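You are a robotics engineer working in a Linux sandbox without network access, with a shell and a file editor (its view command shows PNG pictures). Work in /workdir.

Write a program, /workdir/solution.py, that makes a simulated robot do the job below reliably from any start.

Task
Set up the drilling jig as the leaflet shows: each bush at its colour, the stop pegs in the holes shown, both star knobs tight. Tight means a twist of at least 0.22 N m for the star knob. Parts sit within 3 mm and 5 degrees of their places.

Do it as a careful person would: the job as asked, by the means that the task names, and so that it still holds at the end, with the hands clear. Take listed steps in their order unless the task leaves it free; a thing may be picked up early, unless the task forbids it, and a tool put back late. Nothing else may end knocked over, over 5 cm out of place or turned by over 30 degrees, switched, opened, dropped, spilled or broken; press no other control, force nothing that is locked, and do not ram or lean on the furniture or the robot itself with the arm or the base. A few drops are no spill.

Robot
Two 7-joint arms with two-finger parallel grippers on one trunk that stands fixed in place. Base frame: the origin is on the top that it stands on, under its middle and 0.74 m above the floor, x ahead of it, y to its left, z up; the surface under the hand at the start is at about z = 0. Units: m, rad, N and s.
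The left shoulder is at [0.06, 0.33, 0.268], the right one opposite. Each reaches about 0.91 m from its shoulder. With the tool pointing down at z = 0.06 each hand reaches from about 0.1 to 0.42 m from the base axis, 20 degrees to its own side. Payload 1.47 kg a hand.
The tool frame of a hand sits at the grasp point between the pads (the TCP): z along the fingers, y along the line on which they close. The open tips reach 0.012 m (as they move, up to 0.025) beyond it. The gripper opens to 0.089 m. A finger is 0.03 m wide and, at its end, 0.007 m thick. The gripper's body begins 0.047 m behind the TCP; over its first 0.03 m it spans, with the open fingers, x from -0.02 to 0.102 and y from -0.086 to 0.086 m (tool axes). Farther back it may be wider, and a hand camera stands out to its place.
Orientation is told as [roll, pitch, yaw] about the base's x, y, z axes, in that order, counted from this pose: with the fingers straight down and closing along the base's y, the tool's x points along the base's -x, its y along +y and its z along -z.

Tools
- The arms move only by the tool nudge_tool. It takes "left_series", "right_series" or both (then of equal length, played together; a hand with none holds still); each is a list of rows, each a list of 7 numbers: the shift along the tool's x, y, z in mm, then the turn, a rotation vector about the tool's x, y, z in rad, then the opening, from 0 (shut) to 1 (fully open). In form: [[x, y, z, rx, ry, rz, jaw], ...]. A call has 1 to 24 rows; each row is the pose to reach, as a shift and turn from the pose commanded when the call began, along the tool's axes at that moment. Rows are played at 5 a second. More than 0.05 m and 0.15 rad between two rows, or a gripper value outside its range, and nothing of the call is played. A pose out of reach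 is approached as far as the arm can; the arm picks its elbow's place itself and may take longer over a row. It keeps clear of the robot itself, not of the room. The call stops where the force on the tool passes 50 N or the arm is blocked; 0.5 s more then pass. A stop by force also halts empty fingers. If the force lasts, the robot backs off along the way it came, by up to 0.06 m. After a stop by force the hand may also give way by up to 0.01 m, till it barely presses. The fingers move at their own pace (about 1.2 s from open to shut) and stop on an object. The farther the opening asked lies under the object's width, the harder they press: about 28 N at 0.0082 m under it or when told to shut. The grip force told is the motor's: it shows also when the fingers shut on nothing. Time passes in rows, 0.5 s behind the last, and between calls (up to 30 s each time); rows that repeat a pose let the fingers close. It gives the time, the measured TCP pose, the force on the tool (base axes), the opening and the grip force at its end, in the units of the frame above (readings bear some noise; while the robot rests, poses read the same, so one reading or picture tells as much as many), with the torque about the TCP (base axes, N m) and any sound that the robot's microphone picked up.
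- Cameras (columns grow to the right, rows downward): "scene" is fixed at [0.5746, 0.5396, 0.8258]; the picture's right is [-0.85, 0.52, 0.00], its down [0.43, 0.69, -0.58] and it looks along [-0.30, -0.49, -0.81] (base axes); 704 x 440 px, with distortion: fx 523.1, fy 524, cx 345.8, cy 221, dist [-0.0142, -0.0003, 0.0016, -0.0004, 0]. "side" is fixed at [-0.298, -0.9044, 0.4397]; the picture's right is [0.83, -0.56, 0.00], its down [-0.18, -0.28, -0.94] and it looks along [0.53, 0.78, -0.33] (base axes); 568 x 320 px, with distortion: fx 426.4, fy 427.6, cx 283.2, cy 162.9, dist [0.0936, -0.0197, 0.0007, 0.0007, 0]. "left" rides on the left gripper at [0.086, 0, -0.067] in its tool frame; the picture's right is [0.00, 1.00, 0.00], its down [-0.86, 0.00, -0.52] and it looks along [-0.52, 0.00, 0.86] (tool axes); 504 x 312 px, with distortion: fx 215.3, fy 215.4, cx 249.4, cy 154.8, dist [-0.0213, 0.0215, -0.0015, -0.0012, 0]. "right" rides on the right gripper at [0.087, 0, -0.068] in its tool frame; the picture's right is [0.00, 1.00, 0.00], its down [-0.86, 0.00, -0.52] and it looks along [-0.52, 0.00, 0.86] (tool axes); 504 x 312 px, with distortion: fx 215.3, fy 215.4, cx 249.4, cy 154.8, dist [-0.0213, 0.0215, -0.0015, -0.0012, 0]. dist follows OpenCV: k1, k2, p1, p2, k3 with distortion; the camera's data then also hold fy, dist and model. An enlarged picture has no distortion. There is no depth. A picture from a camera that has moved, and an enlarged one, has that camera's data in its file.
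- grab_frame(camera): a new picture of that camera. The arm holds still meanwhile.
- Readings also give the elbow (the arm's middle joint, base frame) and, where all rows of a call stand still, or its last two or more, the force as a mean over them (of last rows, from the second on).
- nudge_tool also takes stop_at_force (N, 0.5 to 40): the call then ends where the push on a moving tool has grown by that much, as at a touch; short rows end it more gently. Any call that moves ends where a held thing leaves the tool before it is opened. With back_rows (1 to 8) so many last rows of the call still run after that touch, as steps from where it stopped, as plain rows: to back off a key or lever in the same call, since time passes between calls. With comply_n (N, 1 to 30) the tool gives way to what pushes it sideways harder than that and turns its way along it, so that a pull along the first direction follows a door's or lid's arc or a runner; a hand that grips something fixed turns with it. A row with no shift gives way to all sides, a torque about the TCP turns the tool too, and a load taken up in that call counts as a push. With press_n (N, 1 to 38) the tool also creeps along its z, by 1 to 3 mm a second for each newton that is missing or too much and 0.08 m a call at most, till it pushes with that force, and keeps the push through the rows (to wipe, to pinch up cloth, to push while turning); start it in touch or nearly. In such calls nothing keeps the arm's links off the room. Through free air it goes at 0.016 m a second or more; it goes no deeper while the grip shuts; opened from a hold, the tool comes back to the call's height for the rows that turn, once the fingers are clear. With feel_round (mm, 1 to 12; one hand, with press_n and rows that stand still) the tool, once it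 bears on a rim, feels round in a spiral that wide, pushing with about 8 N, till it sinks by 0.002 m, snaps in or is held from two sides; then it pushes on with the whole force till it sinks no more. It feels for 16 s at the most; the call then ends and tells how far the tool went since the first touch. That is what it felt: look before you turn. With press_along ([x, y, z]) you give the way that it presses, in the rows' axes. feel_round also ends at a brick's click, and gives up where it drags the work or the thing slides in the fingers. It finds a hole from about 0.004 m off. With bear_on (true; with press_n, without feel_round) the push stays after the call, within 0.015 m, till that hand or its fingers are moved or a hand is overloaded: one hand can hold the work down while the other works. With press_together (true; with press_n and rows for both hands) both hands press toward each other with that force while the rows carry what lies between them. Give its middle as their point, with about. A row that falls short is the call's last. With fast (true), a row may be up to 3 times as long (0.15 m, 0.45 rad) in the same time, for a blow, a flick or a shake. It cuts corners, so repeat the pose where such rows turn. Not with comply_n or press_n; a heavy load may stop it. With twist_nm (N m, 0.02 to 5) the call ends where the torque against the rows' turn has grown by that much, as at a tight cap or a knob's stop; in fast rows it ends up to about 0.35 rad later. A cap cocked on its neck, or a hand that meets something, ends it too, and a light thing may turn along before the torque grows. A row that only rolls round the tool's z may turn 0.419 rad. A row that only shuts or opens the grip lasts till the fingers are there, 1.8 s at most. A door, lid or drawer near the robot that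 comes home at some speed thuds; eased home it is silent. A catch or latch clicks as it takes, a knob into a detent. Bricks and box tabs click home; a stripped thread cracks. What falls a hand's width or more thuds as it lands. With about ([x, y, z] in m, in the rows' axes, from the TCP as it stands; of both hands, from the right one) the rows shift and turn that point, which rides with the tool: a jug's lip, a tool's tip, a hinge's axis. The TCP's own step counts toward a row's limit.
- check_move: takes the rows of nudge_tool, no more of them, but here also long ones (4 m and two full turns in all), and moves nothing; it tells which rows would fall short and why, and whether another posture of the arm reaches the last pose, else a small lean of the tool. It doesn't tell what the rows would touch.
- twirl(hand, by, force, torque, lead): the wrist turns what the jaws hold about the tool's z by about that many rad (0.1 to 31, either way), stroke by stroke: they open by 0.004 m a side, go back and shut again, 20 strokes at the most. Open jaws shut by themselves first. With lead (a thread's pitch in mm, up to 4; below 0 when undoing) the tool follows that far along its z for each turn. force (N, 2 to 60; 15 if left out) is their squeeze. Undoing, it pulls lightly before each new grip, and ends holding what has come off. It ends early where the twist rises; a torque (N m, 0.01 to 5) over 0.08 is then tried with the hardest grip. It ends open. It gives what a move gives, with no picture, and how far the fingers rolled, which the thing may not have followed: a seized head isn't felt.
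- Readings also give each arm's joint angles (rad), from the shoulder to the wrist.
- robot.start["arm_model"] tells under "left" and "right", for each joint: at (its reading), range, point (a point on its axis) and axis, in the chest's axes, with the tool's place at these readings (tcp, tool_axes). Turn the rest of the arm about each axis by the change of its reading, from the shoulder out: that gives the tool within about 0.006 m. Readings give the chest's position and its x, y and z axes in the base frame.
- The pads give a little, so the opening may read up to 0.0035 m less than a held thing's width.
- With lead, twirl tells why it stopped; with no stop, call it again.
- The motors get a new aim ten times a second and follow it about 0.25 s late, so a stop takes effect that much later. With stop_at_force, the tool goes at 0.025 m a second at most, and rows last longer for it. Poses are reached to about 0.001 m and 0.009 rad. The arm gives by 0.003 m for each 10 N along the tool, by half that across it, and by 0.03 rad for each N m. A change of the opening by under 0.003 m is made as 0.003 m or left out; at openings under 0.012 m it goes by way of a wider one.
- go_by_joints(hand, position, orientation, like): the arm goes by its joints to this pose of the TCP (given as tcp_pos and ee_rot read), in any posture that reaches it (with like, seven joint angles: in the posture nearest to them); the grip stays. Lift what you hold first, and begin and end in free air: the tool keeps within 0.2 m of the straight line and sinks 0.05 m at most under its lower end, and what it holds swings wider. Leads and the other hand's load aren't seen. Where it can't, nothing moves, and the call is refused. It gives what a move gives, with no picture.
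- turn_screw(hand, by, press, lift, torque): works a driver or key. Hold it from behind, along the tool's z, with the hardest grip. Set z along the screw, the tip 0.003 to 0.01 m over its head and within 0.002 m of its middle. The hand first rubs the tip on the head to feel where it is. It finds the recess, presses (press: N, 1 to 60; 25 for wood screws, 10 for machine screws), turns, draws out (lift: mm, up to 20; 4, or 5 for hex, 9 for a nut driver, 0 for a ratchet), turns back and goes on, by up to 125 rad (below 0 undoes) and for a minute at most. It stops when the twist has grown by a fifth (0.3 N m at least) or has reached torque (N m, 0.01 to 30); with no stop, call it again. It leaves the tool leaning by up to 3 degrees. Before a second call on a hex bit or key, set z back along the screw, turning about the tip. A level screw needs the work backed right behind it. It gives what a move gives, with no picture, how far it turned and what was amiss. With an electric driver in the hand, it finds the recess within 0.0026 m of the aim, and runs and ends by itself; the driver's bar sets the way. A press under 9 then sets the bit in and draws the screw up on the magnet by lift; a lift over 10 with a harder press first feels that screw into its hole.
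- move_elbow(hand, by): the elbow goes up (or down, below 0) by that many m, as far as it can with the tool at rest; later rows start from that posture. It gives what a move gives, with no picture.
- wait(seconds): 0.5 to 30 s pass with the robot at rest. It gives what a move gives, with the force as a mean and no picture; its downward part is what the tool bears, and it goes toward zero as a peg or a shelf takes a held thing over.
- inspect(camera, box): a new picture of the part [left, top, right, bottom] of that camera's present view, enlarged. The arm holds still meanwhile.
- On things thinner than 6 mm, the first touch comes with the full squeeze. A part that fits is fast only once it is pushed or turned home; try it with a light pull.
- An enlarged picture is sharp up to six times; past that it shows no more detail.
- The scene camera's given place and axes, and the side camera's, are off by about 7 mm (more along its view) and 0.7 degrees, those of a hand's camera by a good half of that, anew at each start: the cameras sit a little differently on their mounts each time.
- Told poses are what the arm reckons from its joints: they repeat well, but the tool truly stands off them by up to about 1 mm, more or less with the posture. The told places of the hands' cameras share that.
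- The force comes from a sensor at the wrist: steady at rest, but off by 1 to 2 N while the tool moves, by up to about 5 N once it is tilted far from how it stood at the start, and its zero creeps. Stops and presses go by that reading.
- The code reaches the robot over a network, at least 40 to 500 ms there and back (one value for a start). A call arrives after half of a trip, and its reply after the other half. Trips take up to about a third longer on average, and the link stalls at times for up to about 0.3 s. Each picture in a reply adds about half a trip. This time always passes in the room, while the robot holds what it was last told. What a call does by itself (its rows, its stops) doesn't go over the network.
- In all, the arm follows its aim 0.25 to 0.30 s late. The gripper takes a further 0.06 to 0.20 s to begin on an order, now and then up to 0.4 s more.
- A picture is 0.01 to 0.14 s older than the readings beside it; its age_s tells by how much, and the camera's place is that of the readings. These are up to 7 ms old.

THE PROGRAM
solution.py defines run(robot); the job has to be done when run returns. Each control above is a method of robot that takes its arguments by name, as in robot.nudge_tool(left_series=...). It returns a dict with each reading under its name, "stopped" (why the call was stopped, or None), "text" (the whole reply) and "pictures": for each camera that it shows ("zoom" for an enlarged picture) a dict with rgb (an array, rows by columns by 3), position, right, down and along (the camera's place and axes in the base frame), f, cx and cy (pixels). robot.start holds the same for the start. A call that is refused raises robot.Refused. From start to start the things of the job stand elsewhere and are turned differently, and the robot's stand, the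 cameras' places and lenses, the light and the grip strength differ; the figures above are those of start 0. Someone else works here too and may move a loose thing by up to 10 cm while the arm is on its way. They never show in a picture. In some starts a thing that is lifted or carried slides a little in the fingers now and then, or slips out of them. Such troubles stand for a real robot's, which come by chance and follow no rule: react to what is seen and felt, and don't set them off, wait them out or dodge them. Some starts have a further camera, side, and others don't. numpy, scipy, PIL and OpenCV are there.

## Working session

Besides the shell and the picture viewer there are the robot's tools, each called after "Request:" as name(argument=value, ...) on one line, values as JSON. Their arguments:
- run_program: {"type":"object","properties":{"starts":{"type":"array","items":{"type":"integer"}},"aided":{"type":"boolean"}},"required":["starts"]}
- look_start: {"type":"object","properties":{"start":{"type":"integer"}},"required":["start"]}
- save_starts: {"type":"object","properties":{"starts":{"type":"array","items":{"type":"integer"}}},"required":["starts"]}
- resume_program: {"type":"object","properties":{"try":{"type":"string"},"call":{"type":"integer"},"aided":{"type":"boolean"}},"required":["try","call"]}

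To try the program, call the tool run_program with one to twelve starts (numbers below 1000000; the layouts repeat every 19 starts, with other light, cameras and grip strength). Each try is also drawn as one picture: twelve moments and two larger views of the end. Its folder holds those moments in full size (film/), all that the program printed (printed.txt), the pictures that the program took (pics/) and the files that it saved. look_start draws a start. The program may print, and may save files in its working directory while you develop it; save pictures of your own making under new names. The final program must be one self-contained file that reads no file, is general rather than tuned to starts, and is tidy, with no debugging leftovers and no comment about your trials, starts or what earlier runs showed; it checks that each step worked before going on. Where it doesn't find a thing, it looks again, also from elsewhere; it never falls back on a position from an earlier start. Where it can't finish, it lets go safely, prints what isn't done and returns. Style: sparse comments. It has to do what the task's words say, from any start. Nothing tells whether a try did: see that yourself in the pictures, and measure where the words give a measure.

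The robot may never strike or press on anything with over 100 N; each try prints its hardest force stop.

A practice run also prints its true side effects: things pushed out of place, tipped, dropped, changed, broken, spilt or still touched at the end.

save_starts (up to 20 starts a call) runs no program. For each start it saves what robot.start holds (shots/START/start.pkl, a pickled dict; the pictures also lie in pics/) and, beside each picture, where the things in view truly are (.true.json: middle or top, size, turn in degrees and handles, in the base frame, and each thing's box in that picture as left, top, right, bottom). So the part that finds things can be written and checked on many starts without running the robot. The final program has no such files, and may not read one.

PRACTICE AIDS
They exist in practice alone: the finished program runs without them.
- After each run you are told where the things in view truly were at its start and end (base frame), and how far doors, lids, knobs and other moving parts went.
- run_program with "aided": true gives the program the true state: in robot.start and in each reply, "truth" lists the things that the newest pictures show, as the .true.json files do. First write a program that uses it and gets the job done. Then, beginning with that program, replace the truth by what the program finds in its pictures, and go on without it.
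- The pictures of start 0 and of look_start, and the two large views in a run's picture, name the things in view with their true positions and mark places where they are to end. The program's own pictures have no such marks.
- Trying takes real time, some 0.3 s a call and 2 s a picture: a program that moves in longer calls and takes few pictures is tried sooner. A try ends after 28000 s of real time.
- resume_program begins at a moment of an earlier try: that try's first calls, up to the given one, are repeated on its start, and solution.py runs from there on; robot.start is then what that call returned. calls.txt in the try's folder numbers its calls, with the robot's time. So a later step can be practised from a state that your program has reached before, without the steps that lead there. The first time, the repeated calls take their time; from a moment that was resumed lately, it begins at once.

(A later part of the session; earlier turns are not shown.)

View /workdir/runs/018_start99/film.png

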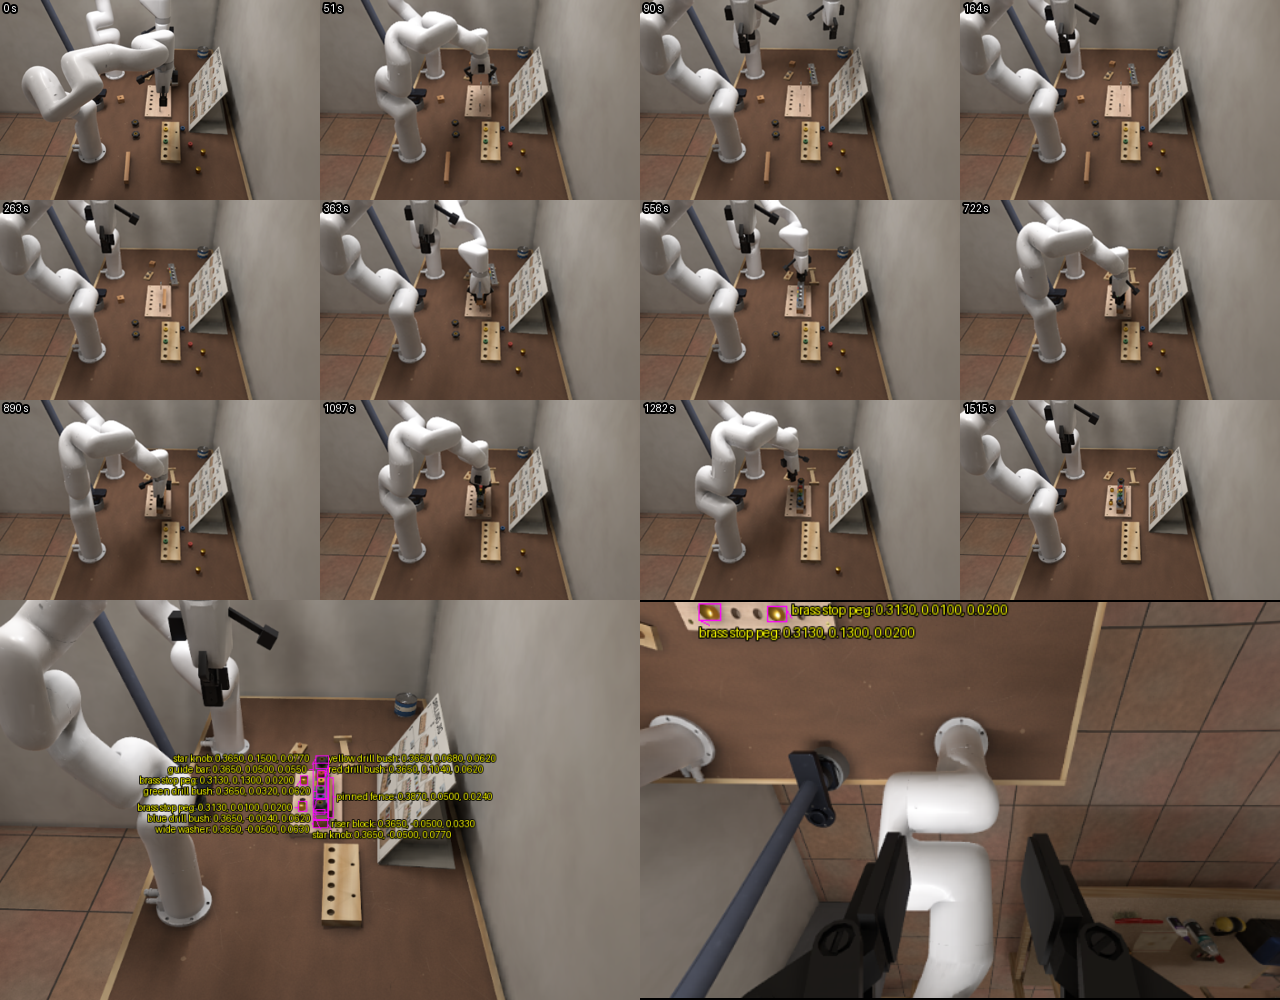

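```bash
cd /workdir && grep -E "STEP|TROUBLE|STOPPED|>>|STOCK|hold |held |again|real time|plans" runs/018_start97/log.txt | grep -v picture | cut -c1-150; ls -la runs/018_start97 runs/018_start99 | head -40
```

```text
STOCK [(-42, 80), (-42, -40)] []
STEP fence (32, 0, 5) 0
plans fence 14 0.92 r g0.56 lean0.00 gap32 r0.418 tw-1.5 | 0.93 r g0.56 lean0.00 gap32 r0.418 tw1.6 | 1.02 r g0.40 lean0.00 gap32 r0.420 tw-1.5
again fence 0.97 [-0.226 -0.523  1.074] 0.7
hold fence 0.9 [ 0.511  1.184 -0.094] [ 0.078 -0.414 -0.127]
held fence 0.85 [-0.264 -0.042  0.45 ] [-0.042 -0.185 -0.215]
>> probe fence [ 0.917 -0.321  0.688] depth 12.3 tool x [0.002 1.   ]
>> in fence [ 0.617 -0.421  0.588] 0.7 x err -0.42 y err 0.62
>> seen fence 0.82 0.66 [-0.082 -0.28  -0.822] 0.6 -0.0
STEP riser (10, 100, 18.0) 0
plans riser 8 0.02 r g0.00 lean0.00 gap50 r0.212 tw0.1 | 0.05 r g0.00 lean0.00 gap50 r0.212 tw-1.5 | 0.14 l g0.00 lean0.00 gap50 r0.474 tw-0.5
again riser 0.69 [-0.099 -0.258  0.   ] 0.1
hold riser 0.56 [-0.89   0.682  0.336] [ 0.109  0.17  -0.135]
held riser 0.61 [-0.113  0.123  0.182] [-0.122  0.116  0.054]
>> probe riser [ 0.542 -0.134 -0.184] depth 55.2 tool x [0.005 1.   ]
>> in riser [ 0.642 -0.034 -0.084] -0.2 x err -0.03 y err 0.64
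>> seen riser 0.76 0.09 [ 0.128 -0.011  0.105] 0.6 0.1
STEP riser (10, -100, 18.0) 0
plans riser 33 2.18 l g0.90 lean0.45 gap50 r0.146 tw-0.7 | 2.18 l g0.90 lean0.45 gap50 r0.145 tw0.8 | 2.25 l g1.43 lean0.30 gap50 r0.155 tw0.8
again riser 0.72 [-0.322 -0.06   0.   ] 0.0
hold riser 0.63 [-1.421  0.44  -0.053] [ 0.059 -0.408 -0.382]
held riser 0.64 [-0.069 -0.06   0.039] [ 0.03  -0.036  0.018]
>> probe riser [ 1.058 -0.449 -0.137] depth 55.1 tool x [0.003 0.904]
>> in riser [ 0.858 -0.249  0.363] -0.1 x err -0.25 y err 0.86
>> seen riser 0.87 0.5 [-0.154 -0.053  0.695] 0.8 -0.2
STEP bar (10, 0, 48) 0
plans bar 24 0.28 l g0.00 lean0.00 gap52 r0.454 tw-1.1 | 0.35 r g0.00 lean0.00 gap52 r0.604 tw0.7 | 0.66 l g0.00 lean0.00 gap52 r0.454 tw2.1
again bar 0.88 [-0.155 -0.16   0.   ] 0.0
hold bar 0.85 [-0.047  0.904 -0.553] [ 0.401  0.392 -0.009]
held bar 0.84 [ 0.326  0.117 -0.178] [ 0.052 -0.159 -0.104]
>> probe bar [-0.901 -0.682 -0.289] depth 25.3 tool x [ 0.004 -1.   ]
>> in bar [-1.001 -0.582 -0.089] -0.3 x err 0.58 y err 1.0
>> seen bar 0.89 0.88 [-0.096 -0.23   0.574] 0.3 0.1
STEP washer (10, 100, 62.0) 0
plans washer 20 0.18 r g0.00 lean0.00 gap38 r0.424 tw-0.0 | 0.18 r g0.00 lean0.00 gap38 r0.424 tw0.3 | 0.26 l g0.00 lean0.00 gap38 r0.272 tw0.1
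again washer 0.57 [-0.47  -0.474  0.   ] 0.0
hold washer 0.81 [-0.479  0.655  0.196] [ 0.164 -0.536 -0.068]
held washer 0.9 [ 0.04   0.016 -0.02 ] [ 0.015  0.069 -0.   ]
>> probe washer [ 0.142 -1.051  5.966] depth 5.0 tool x [0.865 0.502]
>> in washer [ 0.142 -0.951  5.966] 6.0 x err -0.35 y err 0.89
>> seen washer 0.64 0.91 [ 0.056 -0.083  1.573] 0.7 -0.0
STEP washer (10, -100, 62.0) 0
plans washer 14 0.22 r g0.00 lean0.00 gap38 r0.471 tw-0.0 | 0.22 r g0.00 lean0.00 gap38 r0.471 tw0.2 | 0.44 r g0.23 lean0.00 gap38 r0.463 tw-0.0
again washer 0.57 [-0.551 -0.142  0.   ] 0.0
hold washer 0.72 [-0.705  0.771  0.365] [ 0.372 -0.503 -0.033]
held washer 0.92 [-0.145 -0.01   0.151] [-0.029  0.023  0.   ]
>> probe washer [-0.932 -0.24   2.536] depth 8.5 tool x [ 0.966 -0.26 ]
>> in washer [-1.032 -0.34   2.536] 2.5 x err -0.91 y err 0.6
>> seen washer 0.83 0.94 [0.006 0.033 2.311] 1.2 0.0
>> pressed washer 0.1 [1.257 0.679 0.111]
>> seen washer 0.59 0.94 [0.009 0.046 0.845] 0.1 0.0
STEP knob (10, 100, 64.5) 0
plans knob 93 0.51 l g0.00 lean0.00 gap49 r0.647 tw1.5 | 0.91 l g0.40 lean0.00 gap49 r0.647 tw1.5 | 1.98 r g0.30 lean0.15 gap49 r0.176 tw-0.0
again knob 0.71 [0.05  0.192 0.   ] 1.8
hold knob 0.64 [-2.19   1.016 -0.096] [-0.071  0.048  0.031]
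held knob 0.69 [ 1.09  -0.007 -0.696] [-0.055  0.654  0.026]
>> probe knob [-0.5   -0.998  1.173] x err 0.62
TROUBLE the knob did not take the thread
STEP knob (10, 100, 64.5) 1
held knob 0.69 [ 0.56  -0.007 -0.392] [-0.092  0.451 -0.055]
>> probe knob [-0.631 -0.988  0.591] x err 0.54
TROUBLE the knob did not take the thread
STEP knob (10, 100, 64.5) 2
held knob 0.71 [ 1.56  -0.022 -1.04 ] [-0.055  0.938  0.093]
held knob 0.72 [ 0.217  0.039 -0.139] [-0.01   0.066  0.169]
>> probe knob [ 0.259 -0.296  0.977] x err 0.39
TROUBLE the knob did not take the thread
STEP knob (10, 100, 64.5) 3
held knob 0.7 [-4.222  0.074 -1.086] [-0.068 -4.11   0.23 ]
>> set down [-0.359  0.026  1.502]
STEP knob (10, 100, 64.5) 4
plans knob 80 0.08 l g0.00 lean0.00 gap49 r0.391 tw0.7 | 0.12 r g0.00 lean0.00 gap49 r0.508 tw0.1 | 0.13 r g0.00 lean0.00 gap49 r0.508 tw-0.9
again knob 0.68 [-0.83   3.232  0.   ] 0.2
STEP knob (10, 100, 64.5) 5
plans knob 80 0.13 r g0.00 lean0.00 gap49 r0.510 tw-0.9 | 0.08 l g0.00 lean0.00 gap49 r0.388 tw-0.4 | 0.13 r g0.00 lean0.00 gap49 r0.510 tw0.1
again knob 0.67 [-0.862 -0.072  0.   ] 2.1
hold knob 0.63 [-1.258  0.862  0.343] [0.171 0.03  0.328]
held knob 0.67 [ 1.027 -0.027 -0.726] [ 0.03   0.577 -0.106]
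>> probe knob [ 0.535 -0.234 -0.911] x err 0.06
>> twist 0.2 [-0.251 -0.849 -0.012]
>> twist 0.25 [-0.355 -0.85  -0.112]
>> twist 0.25 [-0.359 -0.684 -0.011]
>> twist 0.32 [-0.294 -0.654 -0.112]
>> seen knob 0.7 0.95 [0.238 0.166 1.317] 1.0 -1.9
STEP knob (10, -100, 64.5) 0
plans knob 92 0.01 r g0.00 lean0.00 gap49 r0.249 tw-0.2 | 0.01 r g0.00 lean0.00 gap49 r0.249 tw0.8 | 0.41 r g0.40 lean0.00 gap49 r0.249 tw-0.2
again knob 0.75 [-0.167  0.136  0.   ] 0.2
hold knob 0.64 [0.396 0.585 0.332] [-0.085 -0.153 -1.005]
held knob 0.65 [ 0.471 -0.058 -0.326] [ 0.081  0.233 -0.203]
>> probe knob [-2.299 -0.565 -1.95 ] x err -2.29
>> twist 0.15 [-0.912 -0.331 -0.755]
>> twist 0.19 [-1.018 -0.319 -0.952]
>> twist 0.24 [-0.962 -0.287 -0.953]
>> twist 0.14 [-1.067 -0.183 -0.953]
>> twist 0.03 [-0.018  0.969 -1.256]
>> twist 0.33 [-0.002  1.034 -1.356]
>> seen knob 0.74 0.93 [-0.061  0.078  0.984] 0.3 -1.2
STEP red (0, 54, 0.5) 0
plans red 8 0.38 r g0.00 lean0.00 gap36 r0.354 tw0.0 | 0.38 r g0.00 lean0.00 gap36 r0.354 tw-0.2 | 0.56 r g0.40 lean0.00 gap36 r0.354 tw0.0
again red 0.88 [-0.071 -0.134  0.   ] 0.0
hold red 0.7 [-0.333  0.431 -0.026] [ 0.177  0.175 -0.015]
held red 0.69 [0.245 0.049 0.103] [-0.116  1.086 -0.001]
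>> probe red [ 0.357 -0.907  7.105] depth 6.4 tool x [0.258 0.966]
>> in red [ 0.357 -1.007  7.105] 7.1 x err -0.88 y err 0.6
>> seen red 0.8 0.96 [0.151 0.235 8.461] 0.9 -0.0
>> pressed red -0.1 [-0.486  0.477 -0.059]
>> seen red 0.89 0.96 [-0.107 -0.156  0.764] 0.7 -0.0
STEP yellow (0, 18, 0.5) 0
plans yellow 12 0.20 r g0.00 lean0.00 gap36 r0.287 tw1.3 | 0.21 r g0.00 lean0.00 gap36 r0.287 tw-1.3 | 0.28 r g0.23 lean0.00 gap36 r0.281 tw0.8
again yellow 0.87 [ 0.005 -0.261  0.   ] 0.0
hold yellow 0.72 [-0.827  1.37   0.579] [-0.245 -0.191 -0.019]
held yellow 0.64 [ 0.334 -0.115  0.077] [0.045 1.321 0.001]
>> probe yellow [ 0.277 -0.322 11.394] depth 2.1 tool x [0.253 0.967]
>> in yellow [ 0.677 -1.022  7.494] 7.5 x err -0.82 y err 0.91
>> seen yellow 0.85 0.93 [-0.015  0.073  9.323] 0.2 0.0
>> pressed yellow -0.1 [-0.081  0.577 -0.059]
>> seen yellow 0.85 0.96 [-0.111 -0.06   0.782] 0.7 -0.0
STEP green (0, -18, 0.5) 0
plans green 33 1.00 r g0.53 lean0.15 gap36 r0.503 tw-1.7 | 1.00 r g0.53 lean0.15 gap36 r0.500 tw-2.0 | 1.09 r g0.53 lean0.15 gap36 r0.509 tw2.0
again green 0.84 [-0.131  0.489  0.   ] 0.0
hold green 0.66 [-0.155  1.04  -0.193] [-0.168 -0.264  0.158]
held green 0.69 [ 0.611 -0.073 -0.327] [ 0.172  0.92  -0.025]
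>> probe green [ 1.047 -0.194 11.234] depth 2.3 tool x [-0.007  0.991]
>> in green [ 0.647 -0.894  7.234] 7.2 x err -0.9 y err 0.64
>> seen green 0.74 0.96 [-0.091  0.191  8.423] 0.6 0.0
>> pressed green -0.2 [ 0.024 -0.023 -0.159]
>> seen green 0.8 0.96 [-0.13   0.044  1.054] 0.7 0.0
STEP blue (0, -54, 0.5) 0
plans blue 20 0.16 r g0.00 lean0.00 gap36 r0.415 tw1.3 | 0.22 r g0.00 lean0.00 gap36 r0.415 tw-1.9 | 0.32 r g0.23 lean0.00 gap36 r0.422 tw0.5
again blue 0.83 [ 0.343 -0.233  0.   ] 0.0
TROUBLE the fingers missed the blue bush
STEP blue (0, -54, 0.5) 1
plans blue 16 3.76 r g0.11 lean1.34 gap30 r0.406 tw1.4 | 3.76 r g1.13 lean0.45 gap36 r0.401 tw1.4 | 3.79 r g0.12 lean1.57 gap30 r0.407 tw1.3
again blue 0.42 [1.199 0.899 0.906] 5.1
STEP blue (0, -54, 0.5) 2
plans blue 10 3.72 r g0.12 lean1.57 gap30 r0.409 tw1.3 | 3.75 r g0.11 lean1.34 gap30 r0.408 tw1.3 | 3.78 r g0.12 lean1.57 gap30 r0.409 tw-1.9
again blue 0.42 [-0.087  0.013  0.077] 1.0
TROUBLE the blue bush is no longer where it was
STEP blue (0, -54, 0.5) 3
plans blue 16 3.68 r g1.13 lean0.45 gap30 r0.400 tw1.4 | 3.76 r g0.11 lean1.34 gap30 r0.406 tw1.4 | 3.80 r g0.12 lean1.57 gap30 r0.407 tw1.3
again blue 0.53 [ -1.708 -38.603   0.792] 176.5
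STEP blue (0, -54, 0.5) 4
plans blue 24 3.85 r g0.11 lean1.34 gap30 r0.398 tw1.4 | 3.89 r g0.12 lean1.57 gap30 r0.398 tw-1.7 | 3.86 r g0.12 lean1.57 gap30 r0.398 tw1.4
again blue 0.8 [-0.301  0.232  1.394] 6.1
STEP blue (0, -54, 0.5) 5
plans blue 20 3.83 r g0.12 lean1.57 gap30 r0.398 tw1.4 | 3.86 r g0.12 lean1.57 gap30 r0.398 tw-1.7 | 3.96 r g0.11 lean1.34 gap30 r0.399 tw-1.7
again blue 0.83 [ 0.011 -0.288 -0.136] 0.2
hold blue 0.7 [-0.553  0.476  0.195] [0.106 0.145 0.465]
held blue 0.76 [0.002 0.124 0.061] [-0.002  0.023 -0.265]
hold blue 0.53 [-1.449  1.205  0.202] [ 0.627  0.23  -0.105]
held blue 0.61 [-0.13  -0.06   0.138] [ 0.018 -0.005 -0.   ]
>> probe blue [-0.909  0.744  8.94 ] depth 4.6 tool x [ 0.256 -0.966]
>> in blue [-0.909  0.244  7.44 ] 7.4 x err -0.47 y err 0.82
>> seen blue 0.72 0.96 [-0.102  0.022  8.989] 0.5 0.0
>> pressed blue 0.5 [-0.671  0.277  0.541]
>> seen blue 0.74 0.96 [-0.009  0.133  1.472] 0.4 0.0
STEP peg (-42, 80, 4) 0
plans peg 12 0.30 r g0.00 lean0.00 gap36 r0.520 tw0.0 | 0.30 r g0.00 lean0.00 gap36 r0.520 tw-0.2 | 0.37 r g0.23 lean0.00 gap36 r0.512 tw0.0
again peg 0.69 [-0.014  0.075  0.   ] 0.0
hold peg 0.53 [0.203 1.253 0.08 ] [-0.39   0.084 -0.055]
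held peg 0.81 [-0.599 -0.143  0.464] [ 0.224 -0.127  0.005]
>> probe peg [ 0.485 -0.794  5.96 ] depth 8.0 tool x [0.865 0.502]
>> in peg [ 0.385 -0.894  5.96 ] 6.0 x err -0.12 y err 0.97
>> seen peg 0.68 0.95 [-0.168  0.22  -0.016] 0.8 0.0
>> pressed peg -0.1 [ 0.439  0.403 -0.059]
>> seen peg 0.68 0.95 [-0.195  0.271 -0.059] 0.9 0.0
STEP peg (-42, -40, 4) 0
plans peg 6 0.01 r g0.00 lean0.00 gap36 r0.338 tw0.0 | 0.01 r g0.00 lean0.00 gap36 r0.338 tw-0.2 | 0.28 r g0.23 lean0.00 gap36 r0.330 tw0.0
again peg 0.74 [-0.144  0.185  0.   ] 0.0
hold peg 0.53 [0.302 0.984 0.358] [ 0.381  0.751 -0.107]
held peg 0.73 [ 0.124 -0.227  0.102] [0.075 0.384 0.001]
>> probe peg [-0.17  -0.096  7.062] depth 6.9 tool x [ 0.966 -0.258]
>> in peg [-0.17   0.004  7.162] 7.1 x err -0.17 y err 0.04
>> seen peg 0.81 0.95 [-0.129 -0.311 -0.169] 1.0 -0.0
>> pressed peg -0.3 [ 0.385  0.003 -0.259]
>> seen peg 0.83 0.95 [-0.004 -0.068 -0.527] 0.1 -0.0
real time 2203.164656639099 cpu 101.926432256
runs/018_start97:
total 102340
drwxr-xr-x  4 agent agent      4096 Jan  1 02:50 .
drwxr-xr-x 31 agent agent      4096 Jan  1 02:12 ..
-rw-r--r--  1 agent agent     27902 Jan  1  1970 calls.txt
-rw-r--r--  1 agent agent    141597 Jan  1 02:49 err.pkl
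drwxr-xr-x  2 agent agent      4096 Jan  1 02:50 film
-rw-r--r--  1 agent agent   1545605 Jan  1  1970 film.png
-rw-r--r--  1 agent agent    131888 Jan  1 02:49 log.txt
drwxr-xr-x  2 agent agent     20480 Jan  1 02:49 pics
-rw-r--r--  1 agent agent       266 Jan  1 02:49 printed.txt
-rw-r--r--  1 agent agent 102791939 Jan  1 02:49 shots.pkl
-rw-r--r--  1 agent agent    105420 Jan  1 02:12 solution.py

runs/018_start99:
total 72020
drwxr-xr-x  4 agent agent     4096 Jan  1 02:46 .
drwxr-xr-x 31 agent agent     4096 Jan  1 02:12 ..
-rw-r--r--  1 agent agent    25193 Jan  1  1970 calls.txt
-rw-r--r--  1 agent agent   133272 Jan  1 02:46 err.pkl
drwxr-xr-x  2 agent agent     4096 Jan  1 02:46 film
-rw-r--r--  1 agent agent  1418605 Jan  1  1970 film.png
-rw-r--r--  1 agent agent   120023 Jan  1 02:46 log.txt
drwxr-xr-x  2 agent agent    12288 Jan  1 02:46 pics
-rw-r--r--  1 agent agent      467 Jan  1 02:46 printed.txt
-rw-r--r--  1 agent agent 71899516 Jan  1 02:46 shots.pkl
-rw-r--r--  1 agent agent   105420 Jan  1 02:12 solution.py
```

```bash
cd /workdir && awk '/STEP knob \(10, 100, 64.5\) 0/,/STEP knob \(10, -100, 64.5\) 0/' runs/018_start99/log.txt | cut -c1-220 | sed -n '8,62p'
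```

```text
   #357 l nudge_tool 2.7s t=534.1 8 {'stop_at_force': 5} p [ 241.6 -141.6   33.6] F [-0.7  0.3  0.4] gap 49.3 
   #358 l nudge_tool 2.0s t=535.7 2  p [ 241.7 -141.7   33.7] F [-0.5  0.3  0.5] gap 34.9 
   #359 l picture 87 pick.note_hold zoom 3.8
hold knob 0.64 [-1.493 -0.225 -0.056] [-0.164 -0.115  0.704]
   #360 l nudge_tool 2.7s t=537.5 3 {'stop_at_force': 35} p [ 241.7 -141.4   55.7] F [-0.9  0.5 -0.2] gap 34.9 
   #361 l nudge_tool 1.8s t=538.7 2  p [ 242.2 -141.5   95.5] F [-0.7  0.2 -0.4] gap 34.9 
   #363 l nudge_tool 1.9s t=540.0 2  p [ 242.3 -141.4  150. ] F [-0.7  0.1 -0.5] gap 34.9 
   #364 l go_by_joints 4.0s t=542.4 0  p [365.3 148.4 151.9] F [-1.   0.3 -0.2] gap 34.9 q [ 0.56 -0.27 -0.01  2.55 -0.02  0.87 -0.48] 
   #366 l picture 88 bring.has_slid zoom 2.7
held knob 0.72 [ 0.122 -0.016 -0.049] [0.053 0.101 0.083]
   #367 l picture 89 advance.bring zoom 1.6
base 0.97 [ 0.007 -0.311 -0.01 ] 0.08
   #368 l nudge_tool 2.6s t=544.7 1  p [365.  149.8 146.5] F [-0.7  0.2  0. ] gap 34.9 
   #369 l nudge_tool 3.2s t=546.9 4 {'stop_at_force': 4} p [365.4 149.3 109.8] F [-0.5  0.1 -0.1] gap 34.9 
   #370 l nudge_tool 1.5s t=548.0 2  p [365.1 149.5 109.5] F [-0.6  0.1 -0.2] gap 34.9 
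   #371 l nudge_tool 2.1s t=549.6 7 {'stop_at_force': 3} p [365.1 150.2 107.2] F [-0.8  0.3  0.1] gap 34.9 stopped in row 5 (left hand): touch [line]
>> probe knob [0.112 0.581 0.514] x err -0.44
   #372 l nudge_tool 2.8s t=551.3 5 {'twist_nm': 0.3} p [365.2 148.9 107.2] F [-0.2  0.1 -0.3] gap 34.9 q [ 0.69 -0.18 -0.15  2.61 -0.06  0.72 -2.04] 
   #373 l nudge_tool 2.5s t=553.2 6 {'stop_at_force': 4} p [364.8 149.2 113.3] F [-0.8  0.4 -0.1] gap 34.6 
TROUBLE the knob did not take the thread
   #374 l wait 1.5s t=554.6 0 {'seconds': 0.7} p [364.8 149.2 113.1] F [-0.8  0.2 -0.1] gap 34.6 
   #375 l nudge_tool 1.4s t=555.7 2  p [364.8 149.2 113.1] F [-0.8  0.2  0. ] gap 34.6 
   #376 l nudge_tool 5.1s t=559.5 8 {'stop_at_force': 25} p [364.9 149.  188.5] F [-0.8  0.3 -0.1] gap 34.6 
   #377 r wait 1.4s t=560.8 0 {'seconds': 0.7} p [ 199.7 -329.6  560.6] F [-0.6 -0.1 -0.3] gap 66.6 
STEP knob (10, 100, 64.5) 1
   #378 l go_by_joints 3.6s t=563.5 0  p [364.9 149.8 151.9] F [-1.   0.4  0.2] gap 34.6 q [ 0.55 -0.28 -0.01  2.56 -0.02  0.87 -0.48] 
   #380 l picture 90 bring.has_slid zoom 2.7
held knob 0.71 [-0.075 -0.135 -0.492] [ 0.441 -0.002 -0.16 ]
   #381 l picture 91 advance.bring zoom 1.6
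base 0.97 [ 0.229 -0.322 -0.025] 0.08
   #382 l nudge_tool 1.1s t=565.2 1  p [365.2 149.5 147. ] F [-0.7  0.4 -0.3] gap 34.6 
   #383 l nudge_tool 2.6s t=567.4 4 {'stop_at_force': 4} p [365.3 149.2 110.1] F [-0.6  0.3 -0.4] gap 34.6 
   #384 l nudge_tool 1.1s t=568.5 2  p [365.2 149.3 110.1] F [-0.8  0.2  0. ] gap 34.6 
   #385 l nudge_tool 2.0s t=570.4 7 {'stop_at_force': 3} p [365.4 150.5 104.7] F [ 0.1  2.7 -0.2] gap 34.6 stopped in row 6 (left hand): touch [line]
>> probe knob [ 0.181  0.893 -1.971] x err -0.67
   #386 l nudge_tool 2.6s t=572.1 5 {'twist_nm': 0.3} p [364.9 150.7 104.3] F [-2.5  4.2  1.3] gap 34.6 q [ 0.68 -0.18 -0.14  2.62 -0.06  0.7  -2.05] 
   #387 l nudge_tool 1.7s t=573.4 6 {'stop_at_force': 4} p [364.9 150.7 104.3] F [-1.2  0.7  0.1] gap 34.6 stopped in row 3 (left hand): touch [line]
   #388 l nudge_tool 1.2s t=574.3 1  p [364.9 150.7 104.3] F [-2.7  4.2  1.5] gap 34.6 
   #389 l nudge_tool 1.2s t=575.8 2  p [365.1 149.5 104.4] F [-0.6 -0.3  0.6] gap 46.7 
   #390 l nudge_tool 0.7s t=576.9 2  p [365.  150.6 104.4] F [-0.5  0.2  0.3] gap 46.7 
   #391 l nudge_tool 2.0s t=580.0 12  p [364.5 150.3 104.6] F [-0.6  0.5  0.4] gap 46.7 
   #392 l nudge_tool 1.7s t=581.7 2  p [365.2 150.4 104.8] F [-0.2  0.5  0.5] gap 34.6 
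   #393 l nudge_tool 1.7s t=582.8 2  p [365.2 150.4 104.8] F [-0.5  0.1  0.5] gap 34.6 
   #394 l nudge_tool 5.0s t=586.0 12 {'twist_nm': 0.32} p [365.2 150.9 103.9] F [-1.4  1.4  0.2] gap 34.6 q [ 0.61 -0.18 -0.08  2.63 -0.03  0.69 -2.03] 
   #395 l nudge_tool 1.5s t=587.5 2  p [365.4 150.8 103.9] F [-0.6  0.1  0.1] gap 46.7 
   #396 l nudge_tool 0.6s t=588.6 2  p [365.3 150.8 103.9] F [-0.5  0.1  0.2] gap 46.7 
   #397 l nudge_tool 1.9s t=591.8 12  p [365.3 150.9 104.4] F [-0.8  0.1  0.7] gap 46.7 
   #398 l nudge_tool 1.2s t=593.3 2  p [365.2 151.  103.6] F [-0.3 -0.2  0.1] gap 34.6 
   #399 l nudge_tool 1.0s t=594.4 2  p [365.2 151.  103.6] F [-0.6  0.6  0.2] gap 34.6 
   #400 l nudge_tool 4.0s t=597.5 12 {'twist_nm': 0.32} p [364.6 150.8 102.4] F [-2.3  1.7  0.6] gap 34.6 q [ 0.64 -0.18 -0.1   2.63 -0.04  0.68 -2.02] 
   #401 l nudge_tool 1.3s t=599.0 2  p [365.1 150.9 102.8] F [-0.7  0.1  0.1] gap 46.4 
   #402 l nudge_tool 0.8s t=600.1 2  p [365.1 151.  102.8] F [-0.7  0.   0.1] gap 46.4 
   #403 l nudge_tool 2.1s t=603.2 12  p [364.8 150.9 102.8] F [-1.1  0.   0.3] gap 46.4 
   #404 l nudge_tool 1.5s t=604.7 2  p [365.1 151.3 102.8] F [-2.2 -0.1  0.9] gap 34.6 
   #405 l nudge_tool 1.4s t=605.8 2  p [365.1 151.3 102.8] F [-2.5 -0.2  0.7] gap 34.6 
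```

```bash
cd /workdir && awk '/STEP knob \(10, -100, 64.5\) 1/,/STEP red/' runs/018_start99/log.txt | cut -c1-200 | sed -e 's/nudge_tool//' -e 's/stopped in row/row/' | sed -n '8,150p'
```

```text
   #493 r picture 100 advance.bring zoom 1.6
base 0.98 [0.471 0.423 0.038] -0.06
   #494 r  1.1s t=737.4 1  p [364.5 -51.2 142. ] F [-0.4 -0.4 -1. ] gap 34.6 
   #495 r  2.6s t=739.5 4 {'stop_at_force': 4} p [364.3 -51.4 105.4] F [-0.5 -0.3 -0.9] gap 34.6 
   #496 r  1.2s t=740.6 2  p [364.3 -51.2 105.8] F [-0.5 -0.4 -0.9] gap 34.6 
   #497 r  2.1s t=742.4 7 {'stop_at_force': 3} p [364.8 -49.3 102.7] F [ 0.3  2.6 -3.1] gap 34.6 row 5 (right hand): touch [line]
>> probe knob [-0.047  1.664  0.025] x err 1.42
   #498 r  2.6s t=744.4 5 {'twist_nm': 0.3} p [365.  -49.7 102.4] F [ 0.1  2.7 -3.2] gap 34.6 q [ 0.74  0.02 -0.    2.41  0.    0.72  1.29] 
   #499 r  1.5s t=745.8 7 {'stop_at_force': 4} p [365.  -49.7 102.4] F [-0.9  2.7 -1.4] gap 34.6 row 3 (right hand): touch [line]
   #500 r  1.0s t=746.6 1  p [365.  -49.7 102.4] F [-0.7  2.6 -1.7] gap 34.6 
   #501 r  1.2s t=748.1 2  p [365.1 -51.1 102.2] F [-0.7 -0.3 -0.6] gap 46.4 
   #502 r  0.6s t=749.2 2  p [365.9 -49.9 102.2] F [-0.6 -0.4 -0.6] gap 46.4 
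   #503 r  1.6s t=751.8 9  p [364.9 -49.6 102.7] F [-0.9 -0.8 -0.7] gap 46.4 
   #504 r  1.4s t=753.3 2  p [365.7 -49.8 103. ] F [-0.6 -0.3 -0.4] gap 34.6 
   #505 r  1.3s t=754.4 2  p [365.7 -49.8 103. ] F [-0.4 -0.3 -0.3] gap 34.6 
   #506 r  4.2s t=757.3 11 {'twist_nm': 0.32} p [364.6 -48.9 101.8] F [-3.3  0.5 -0.6] gap 34.6 q [0.66 0.02 0.09 2.42 0.   0.7  2.09] 
   #507 r  1.3s t=758.8 2  p [365.8 -49.6 101.7] F [-0.6 -0.4 -0.7] gap 46.4 
   #508 r  0.7s t=759.9 2  p [364.5 -49.5 101.6] F [-0.6 -0.3 -0.7] gap 46.4 
   #509 r  2.6s t=763.2 12  p [364.4 -50.2 101.3] F [-0.5 -0.3 -0.7] gap 46.4 
   #510 r  1.7s t=765.0 2  p [364.6 -49.3 101.6] F [-0.2  1.  -0.5] gap 34.6 
   #511 r  1.3s t=766.1 2  p [364.6 -49.3 101.6] F [-0.4  0.2 -0.3] gap 34.6 
   #512 r  4.8s t=769.2 12 {'twist_nm': 0.32} p [364.8 -49.6 100.8] F [-1.7 -2.1 -0.5] gap 34.6 q [ 0.58  0.02  0.16  2.42 -0.01  0.71  2.09] 
   #513 r  1.3s t=770.7 2  p [364.8 -49.5 100.8] F [-0.6 -0.5 -0.7] gap 46.4 
   #514 r  0.6s t=771.8 2  p [364.8 -49.5 100.8] F [-0.6 -0.5 -0.7] gap 46.4 
   #515 r  1.9s t=774.9 12  p [365.  -49.2 100.9] F [-0.9 -0.4 -0.5] gap 46.4 
   #516 r  1.5s t=776.6 2  p [364.7 -49.6 101. ] F [-0.7 -0.7 -0.4] gap 34.6 
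   #517 r  1.0s t=777.7 2  p [364.7 -49.6 101. ] F [-0.8 -0.6 -0.3] gap 34.6 
   #518 r  4.0s t=780.9 12 {'twist_nm': 0.32} p [364.9 -49.5 100. ] F [-0.9 -1.8 -0.7] gap 34.6 q [ 0.53  0.03  0.22  2.42 -0.01  0.7   2.08] 
   #519 r  1.1s t=782.4 2  p [364.9 -49.3  99.9] F [-0.5 -0.2 -0.8] gap 46.4 
   #520 r  0.6s t=783.5 2  p [364.8 -49.4  99.9] F [-0.5 -0.2 -0.8] gap 46.4 
   #521 r  2.0s t=786.7 12  p [365.  -49.6  99.8] F [-0.7 -0.3 -0.5] gap 46.4 
   #522 r  1.5s t=788.4 2  p [365.  -49.4  99.9] F [-0.6 -0.6 -0.3] gap 34.6 
   #523 r  1.3s t=789.5 2  p [365.  -49.4  99.9] F [-0.7 -0.5 -0.3] gap 34.6 
   #524 r  4.3s t=792.7 12 {'twist_nm': 0.32} p [364.7 -49.4  99.1] F [-1.7 -2.2 -0.6] gap 34.6 q [ 0.49  0.03  0.25  2.42 -0.01  0.7   2.08] 
   #525 r  1.4s t=794.2 2  p [364.7 -49.2  99.1] F [-0.7 -0.4 -0.5] gap 46.4 
   #526 r  0.8s t=795.3 2  p [364.7 -49.3  99.1] F [-0.6 -0.3 -0.5] gap 46.4 
   #527 r  2.4s t=798.4 12  p [364.8 -49.   99.8] F [-0.7 -0.4 -0.6] gap 46.4 
   #528 r  1.8s t=800.1 2  p [364.6 -49.1  99.7] F [-0.7 -1.2 -0.2] gap 34.6 
   #529 r  1.6s t=801.2 2  p [364.6 -49.1  99.7] F [-0.9 -1.4 -0.2] gap 34.6 
   #530 r  4.6s t=804.3 12 {'twist_nm': 0.32} p [364.8 -49.8  98.8] F [-1.4 -2.4 -0.6] gap 34.6 q [ 0.47  0.03  0.27  2.42 -0.01  0.7   2.08] 
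   #531 r  1.4s t=805.7 2  p [364.7 -49.4  98.7] F [-0.5 -0.3 -0.7] gap 46.4 
   #532 r  0.8s t=806.9 2  p [364.6 -49.4  98.7] F [-0.6 -0.3 -0.7] gap 46.4 
   #533 r  2.3s t=810.0 12  p [364.5 -48.9  98.4] F [-0.6 -0.4 -0.6] gap 46.4 
   #534 r  1.7s t=811.6 2  p [364.2 -49.3  98.3] F [-0.6 -0.7 -0.6] gap 34.6 
   #535 r  1.3s t=812.8 2  p [364.2 -49.3  98.3] F [-0.5 -0.6 -0.5] gap 34.6 
   #536 r  4.7s t=815.9 12 {'twist_nm': 0.32} p [364.7 -49.8  97.5] F [ 1.8 -1.5 -0.6] gap 34.6 q [ 0.45  0.03  0.29  2.42 -0.01  0.69  2.08] 
   #537 r  1.4s t=817.4 2  p [364.8 -49.7  97.5] F [-0.6 -0.3 -0.7] gap 46.4 
   #538 r  0.7s t=818.5 2  p [364.8 -49.7  97.5] F [-0.6 -0.4 -0.7] gap 46.4 
   #539 r  2.2s t=821.8 12  p [364.5 -49.2  97.4] F [-0.7 -0.4 -0.7] gap 46.4 
   #540 r  2.0s t=823.5 2  p [364.6 -49.4  97.4] F [-0.7 -1.  -0.3] gap 34.6 
   #541 r  1.5s t=824.6 2  p [364.6 -49.4  97.4] F [-0.7 -1.1 -0.3] gap 34.6 
   #542 r  5.3s t=827.6 12 {'twist_nm': 0.32} p [364.8 -49.5  96.5] F [-1.6 -2.7 -0.4] gap 34.6 q [ 0.44  0.03  0.3   2.42 -0.01  0.69  2.08] 
   #543 r  1.4s t=829.2 2  p [364.8 -49.4  96.5] F [-0.5 -0.4 -0.7] gap 46.4 
   #544 r  0.7s t=830.3 2  p [364.7 -49.4  96.5] F [-0.6 -0.5 -0.7] gap 46.4 
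   #545 r  2.0s t=833.4 12  p [364.7 -49.5  96.9] F [-0.6 -0.5 -0.7] gap 46.4 
   #546 r  1.8s t=834.9 2  p [364.6 -49.2  97. ] F [-0.4  0.5 -0.6] gap 34.6 
   #547 r  1.6s t=836.0 2  p [364.6 -49.2  97. ] F [-0.6 -0.3 -0.4] gap 34.6 
   #548 r  5.2s t=839.1 12 {'twist_nm': 0.32} p [364.8 -49.6  96.1] F [-1.5 -2.8 -0.4] gap 34.6 q [ 0.44  0.04  0.3   2.42 -0.01  0.69  2.08] 
   #549 r  1.4s t=840.6 2  p [364.8 -49.4  96.1] F [-0.6 -0.5 -0.8] gap 46.4 
   #550 r  0.7s t=841.7 2  p [364.8 -49.5  96.1] F [-0.6 -0.4 -0.7] gap 46.4 
   #551 r  1.9s t=844.8 12  p [365.1 -49.4  96.1] F [-0.4 -0.4 -0.8] gap 46.4 
   #552 r  2.6s t=846.5 2  p [364.9 -49.3  96.2] F [-0.5  0.2 -0.5] gap 34.9 
   #553 r  1.7s t=847.6 2  p [364.9 -49.3  96.2] F [-0.6  0.1 -0.3] gap 34.9 
   #554 r  5.6s t=850.2 12 {'twist_nm': 0.32} p [364.8 -49.6  95.7] F [-0.6  0.4 -0.7] gap 34.6 q [ 0.4   0.04  0.34  2.42 -0.02  0.7   0.74] row 10 (right hand): the torque grew 
   #555 r  4.0s t=851.5 3  p [364.8 -49.6  95.7] F [-2.3 -1.7  2. ] gap 34.6 
>> twist 0.08 [ 0.971 -0.029  1.534]
   #556 r  3.1s t=852.5 4 {'twist_nm': 0.24000000000000002} p [364.8 -49.6  95.7] F [-0.2  0.8 -0.7] gap 34.6 q [ 0.4   0.04  0.34  2.42 -0.02  0.7   0.74] row 2 (right hand): the
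   #557 r  3.7s t=853.8 3  p [364.8 -49.6  95.6] F [-0.3 -1.5  0.5] gap 34.6 
>> twist 0.25 [ 0.971 -0.045  1.434]
   #558 r  2.8s t=854.8 4 {'twist_nm': 0.07} p [364.8 -49.6  95.6] F [-2.5 -0.5  1.8] gap 34.6 q [ 0.4   0.04  0.34  2.42 -0.02  0.7   0.74] row 2 (right hand): the torque grew by
   #559 r  3.9s t=856.1 3  p [364.8 -49.6  95.6] F [-0.7 -0.6 -0.6] gap 34.6 
>> twist 0.28 [0.97  0.009 1.434]
   #560 r  3.7s t=857.3 4 {'twist_nm': 0.040000000000000036} p [364.8 -49.6  95.6] F [-1.5  0.4 -0.7] gap 34.6 q [ 0.4   0.04  0.34  2.42 -0.01  0.7   0.75] row 2 (right hand): th
   #561 r  3.8s t=858.6 3  p [364.8 -49.6  95.5] F [-1.1 -2.3 -0.2] gap 34.6 
>> twist 0.27 [ 0.971 -0.033  1.334]
   #562 r  2.9s t=859.5 4 {'twist_nm': 0.04999999999999999} p [364.8 -49.6  95.5] F [-0.9  0.3 -0.7] gap 34.6 q [ 0.4   0.04  0.34  2.42 -0.01  0.7   0.76] row 2 (right hand): the
   #563 r  2.0s t=860.8 2  p [364.8 -49.6  95.5] F [-0.7 -0.6 -0.6] gap 46.4 
   #564 r  3.3s t=861.9 2  p [364.8 -49.7  95.5] F [-0.7 -0.6 -0.7] gap 46.4 
   #565 r  1.1s t=863.9 6  p [364.6 -49.3  95.4] F [-0.8 -0.7 -0.8] gap 46.4 
   #566 r  3.4s t=865.6 2  p [364.6 -49.3  95.4] F [ 2.2  1.8 -0.7] gap 34.9 
   #567 r  3.2s t=866.7 2  p [364.5 -49.2  95.3] F [-1.9 -1.8 -0.7] gap 34.9 
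   #568 r  2.8s t=867.6 10 {'twist_nm': 0.32} p [364.5 -49.1  95.2] F [-2.9 -1.2  0.1] gap 34.6 q [ 0.35  0.04  0.39  2.42 -0.02  0.69 -1.31] row 2 (right hand): the torque grew b
   #569 r  4.2s t=868.9 3  p [364.3 -49.1  95.2] F [ 1.   1.7 -0.8] gap 34.6 
>> twist 0.16 [-2.627  2.125  1.059]
   #570 r  3.0s t=870.0 4 {'twist_nm': 0.16000000000000003} p [364.3 -49.1  95.1] F [-3.5 -1.4  2.7] gap 34.6 q [ 0.35  0.04  0.39  2.42 -0.02  0.69 -1.3 ] row 2 (right hand): the
   #571 r  3.4s t=871.3 3  p [364.2 -49.1  95.1] F [-3.3 -2.1  0.3] gap 34.6 
>> twist 0.13 [-2.685  2.152  0.959]
   #572 r  2.7s t=872.3 4 {'twist_nm': 0.19000000000000003} p [364.2 -49.   95. ] F [ 1.   0.8 -0.6] gap 34.6 q [ 0.35  0.04  0.39  2.42 -0.02  0.69 -1.29] row 2 (right hand): the
   #573 r  3.5s t=873.6 3  p [364.2 -49.   94.9] F [-0.9  0.5 -0.7] gap 34.6 
>> twist 0.12 [-2.621  2.288  0.758]
   #574 r  2.8s t=874.7 4 {'twist_nm': 0.2} p [364.2 -49.   94.9] F [ 1.3  2.  -0.6] gap 34.6 q [ 0.35  0.04  0.39  2.42 -0.02  0.69 -1.28] row 2 (right hand): the torque grew by 
   #575 r  3.4s t=876.0 3  p [364.2 -49.   94.8] F [-4.2 -2.6  1.9] gap 34.6 
>> twist 0.17 [-2.602  2.302  0.658]
   #576 r  2.6s t=877.0 4 {'twist_nm': 0.15000000000000002} p [364.2 -48.9  94.8] F [-1.9  0.1 -0.4] gap 34.6 q [ 0.35  0.04  0.39  2.42 -0.02  0.69 -1.27] row 2 (right hand): the
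   #577 r  1.9s t=878.5 2  p [364.1 -48.9  94.7] F [-1.  -0.6 -0.6] gap 46.4 
   #578 r  0.5s t=879.6 2  p [364.2 -48.9  94.7] F [-0.9 -0.7 -0.7] gap 46.4 
   #579 r  0.8s t=881.1 4  p [364.3 -49.   94.7] F [-0.7 -0.7 -0.6] gap 46.4 
   #580 r  3.1s t=882.9 2  p [364.4 -49.6  94.8] F [ 0.1 -3.9  0. ] gap 34.9 
   #581 r  2.9s t=884.0 2  p [364.4 -49.6  94.8] F [-0.4 -1.3 -0.1] gap 34.6 
   #582 r  2.5s t=884.9 12 {'twist_nm': 0.32} p [364.5 -49.6  94.8] F [-1.7 -1.5  0.7] gap 34.6 q [ 0.32  0.04  0.42  2.42 -0.02  0.69 -2.28] row 2 (right hand): the torque grew b
   #583 r  3.5s t=886.2 3  p [364.5 -49.6  94.7] F [-2.  -0.5  0.3] gap 34.6 
>> twist 0.08 [-3.276 -0.074  0.562]
   #584 r  2.7s t=887.2 4 {'twist_nm': 0.24000000000000002} p [364.5 -49.6  94.7] F [-0.3 -0.3 -0.7] gap 34.6 q [ 0.32  0.04  0.42  2.42 -0.03  0.68 -2.27] row 2 (right hand): the
   #585 r  3.4s t=888.5 3  p [364.5 -49.6  94.7] F [-1.3 -0.6 -0.1] gap 34.6 
>> twist -0.01 [-3.217 -0.051  0.558]
   #586 r  2.6s t=889.6 4 {'twist_nm': 0.33} p [364.5 -49.6  94.7] F [-0.6 -0.4 -0.5] gap 34.6 q [ 0.32  0.04  0.42  2.42 -0.03  0.68 -2.26] row 2 (right hand): the torque grew by
   #587 r  3.5s t=890.9 3  p [364.5 -49.6  94.7] F [-1.8 -0.7  0.5] gap 34.6 
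>> twist 0.28 [-3.217 -0.03   0.558]
   #588 r  2.6s t=891.9 4 {'twist_nm': 0.040000000000000036} p [364.5 -49.6  94.7] F [-1.2  0.7 -0.7] gap 34.6 q [ 0.32  0.04  0.42  2.42 -0.03  0.68 -2.25] row 2 (right hand): th
   #589 r  3.5s t=893.2 3  p [364.5 -49.6  94.7] F [ 0.9  0.4 -0.7] gap 34.6 
>> twist 0.1 [-3.216 -0.019  0.558]
   #590 r  2.6s t=894.2 4 {'twist_nm': 0.22000000000000003} p [364.5 -49.6  94.7] F [-2.5 -1.5  1.1] gap 34.6 q [ 0.32  0.04  0.42  2.42 -0.03  0.69 -2.24] row 2 (right hand): the
   #591 r  2.1s t=895.7 2  p [364.5 -49.6  94.7] F [-0.8 -0.5 -0.7] gap 46.4 
   #592 r  0.5s t=896.8 2  p [364.5 -49.6  94.7] F [-0.8 -0.6 -0.6] gap 46.4 
   #593 r  2.8s t=898.5 2  p [364.6 -49.6  94.8] F [-1.  -0.4  0. ] gap 34.9 
   #594 r  2.7s t=899.6 2  p [364.6 -49.6  94.7] F [-0.5 -0.6 -0.7] gap 34.9 
   #595 r  2.4s t=900.6 12 {'twist_nm': 0.32} p [364.7 -49.7  94.5] F [-0.5 -0.3 -0.7] gap 34.6 q [ 0.32  0.04  0.42  2.42 -0.02  0.68 -2.22] row 2 (right hand): the torque grew b
   #596 r  3.3s t=901.9 3  p [364.7 -49.7  94.5] F [-1.7  0.1 -0.5] gap 34.6 
>> twist 0.22 [-3.068 -0.011  0.362]
   #597 r  2.6s t=902.8 4 {'twist_nm': 0.1} p [364.7 -49.7  94.5] F [-1.7 -0.3 -0.7] gap 34.6 q [ 0.32  0.04  0.42  2.42 -0.02  0.68 -2.21] row 2 (right hand): the torque grew by 
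   #598 r  4.0s t=904.1 3  p [364.7 -49.6  94.5] F [ 0.2 -0.5 -0.6] gap 34.6 
>> twist 0.15 [-3.013  0.07   0.358]
   #599 r  3.2s t=905.2 4 {'twist_nm': 0.17} p [364.7 -49.7  94.5] F [ 0.5  2.  -0.6] gap 34.6 q [ 0.32  0.04  0.42  2.42 -0.02  0.68 -2.2 ] row 2 (right hand): the torque grew by
   #600 r  4.2s t=906.5 3  p [364.7 -49.6  94.5] F [-1.5  0.2  0.4] gap 34.6 
>> twist 0.03 [-3.046  0.065  0.36 ]
   #601 r  3.3s t=907.5 4 {'twist_nm': 0.29000000000000004} p [364.7 -49.6  94.4] F [-2.7 -1.3  2.2] gap 34.6 q [ 0.32  0.04  0.42  2.42 -0.03  0.68 -2.2 ] row 2 (right hand): the
   #602 r  3.9s t=908.8 3  p [364.7 -49.6  94.4] F [-1.8  0.  -0.6] gap 34.6 
>> twist 0.0 [-3.074  0.085  0.262]
   #603 r  2.9s t=909.8 4 {'twist_nm': 0.32} p [364.7 -49.7  94.4] F [-1.1  0.8 -0.7] gap 34.6 q [ 0.32  0.04  0.42  2.42 -0.02  0.68 -2.19] row 2 (right hand): the torque grew by
   #604 r  1.9s t=911.1 2  p [364.7 -49.7  94.4] F [-0.6 -0.5 -0.8] gap 46.4 
   #605 r  0.6s t=912.2 2  p [364.8 -49.6  94.3] F [-0.8 -0.4 -0.6] gap 46.4 
   #606 r  3.2s t=913.9 2  p [364.8 -49.7  94.4] F [-2.6 -2.4  1.2] gap 34.6 
   #607 r  3.1s t=915.0 2  p [364.8 -49.7  94.4] F [-2.5 -2.6  1.3] gap 34.6 
   #608 r  2.8s t=915.9 12 {'twist_nm': 0.32} p [365.1 -49.8  94.3] F [-1.   0.1 -0.5] gap 34.6 q [ 0.32  0.04  0.42  2.42 -0.02  0.68 -2.14] row 2 (right hand): the torque grew b
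   #609 r  4.2s t=917.2 3  p [365.  -49.8  94.3] F [-0.2 -0.5 -0.7] gap 34.9 
>> twist 0.53 [-2.693  0.043  0.158]
   #610 r  2.0s t=918.5 2  p [365.  -49.7  94.3] F [-0.8 -0.4 -0.6] gap 46.4 
   #611 r  1.2s t=920.4 3 {'stop_at_force': 6} p [364.8 -49.5 124. ] F [-0.8 -0.5 -0.8] gap 46.4 
   #612 r  0.6s t=921.3 1  p [364.8 -49.3 165. ] F [-0.6 -0.2 -0.9] gap 46.4 
   #613 r  1.0s t=923.0 2  p [364.7 -49.3 164.7] F [-0.8 -0.4 -0.8] gap 69.4 
   #614 r picture 101 settle.find_in_seat zoom 2.3
base 1.0 [0.136 0.257 0.002] -0.01
>> seen knob 0.74 0.91 [-0.042 -0.045  0.81 ] 0.2 50.7
```

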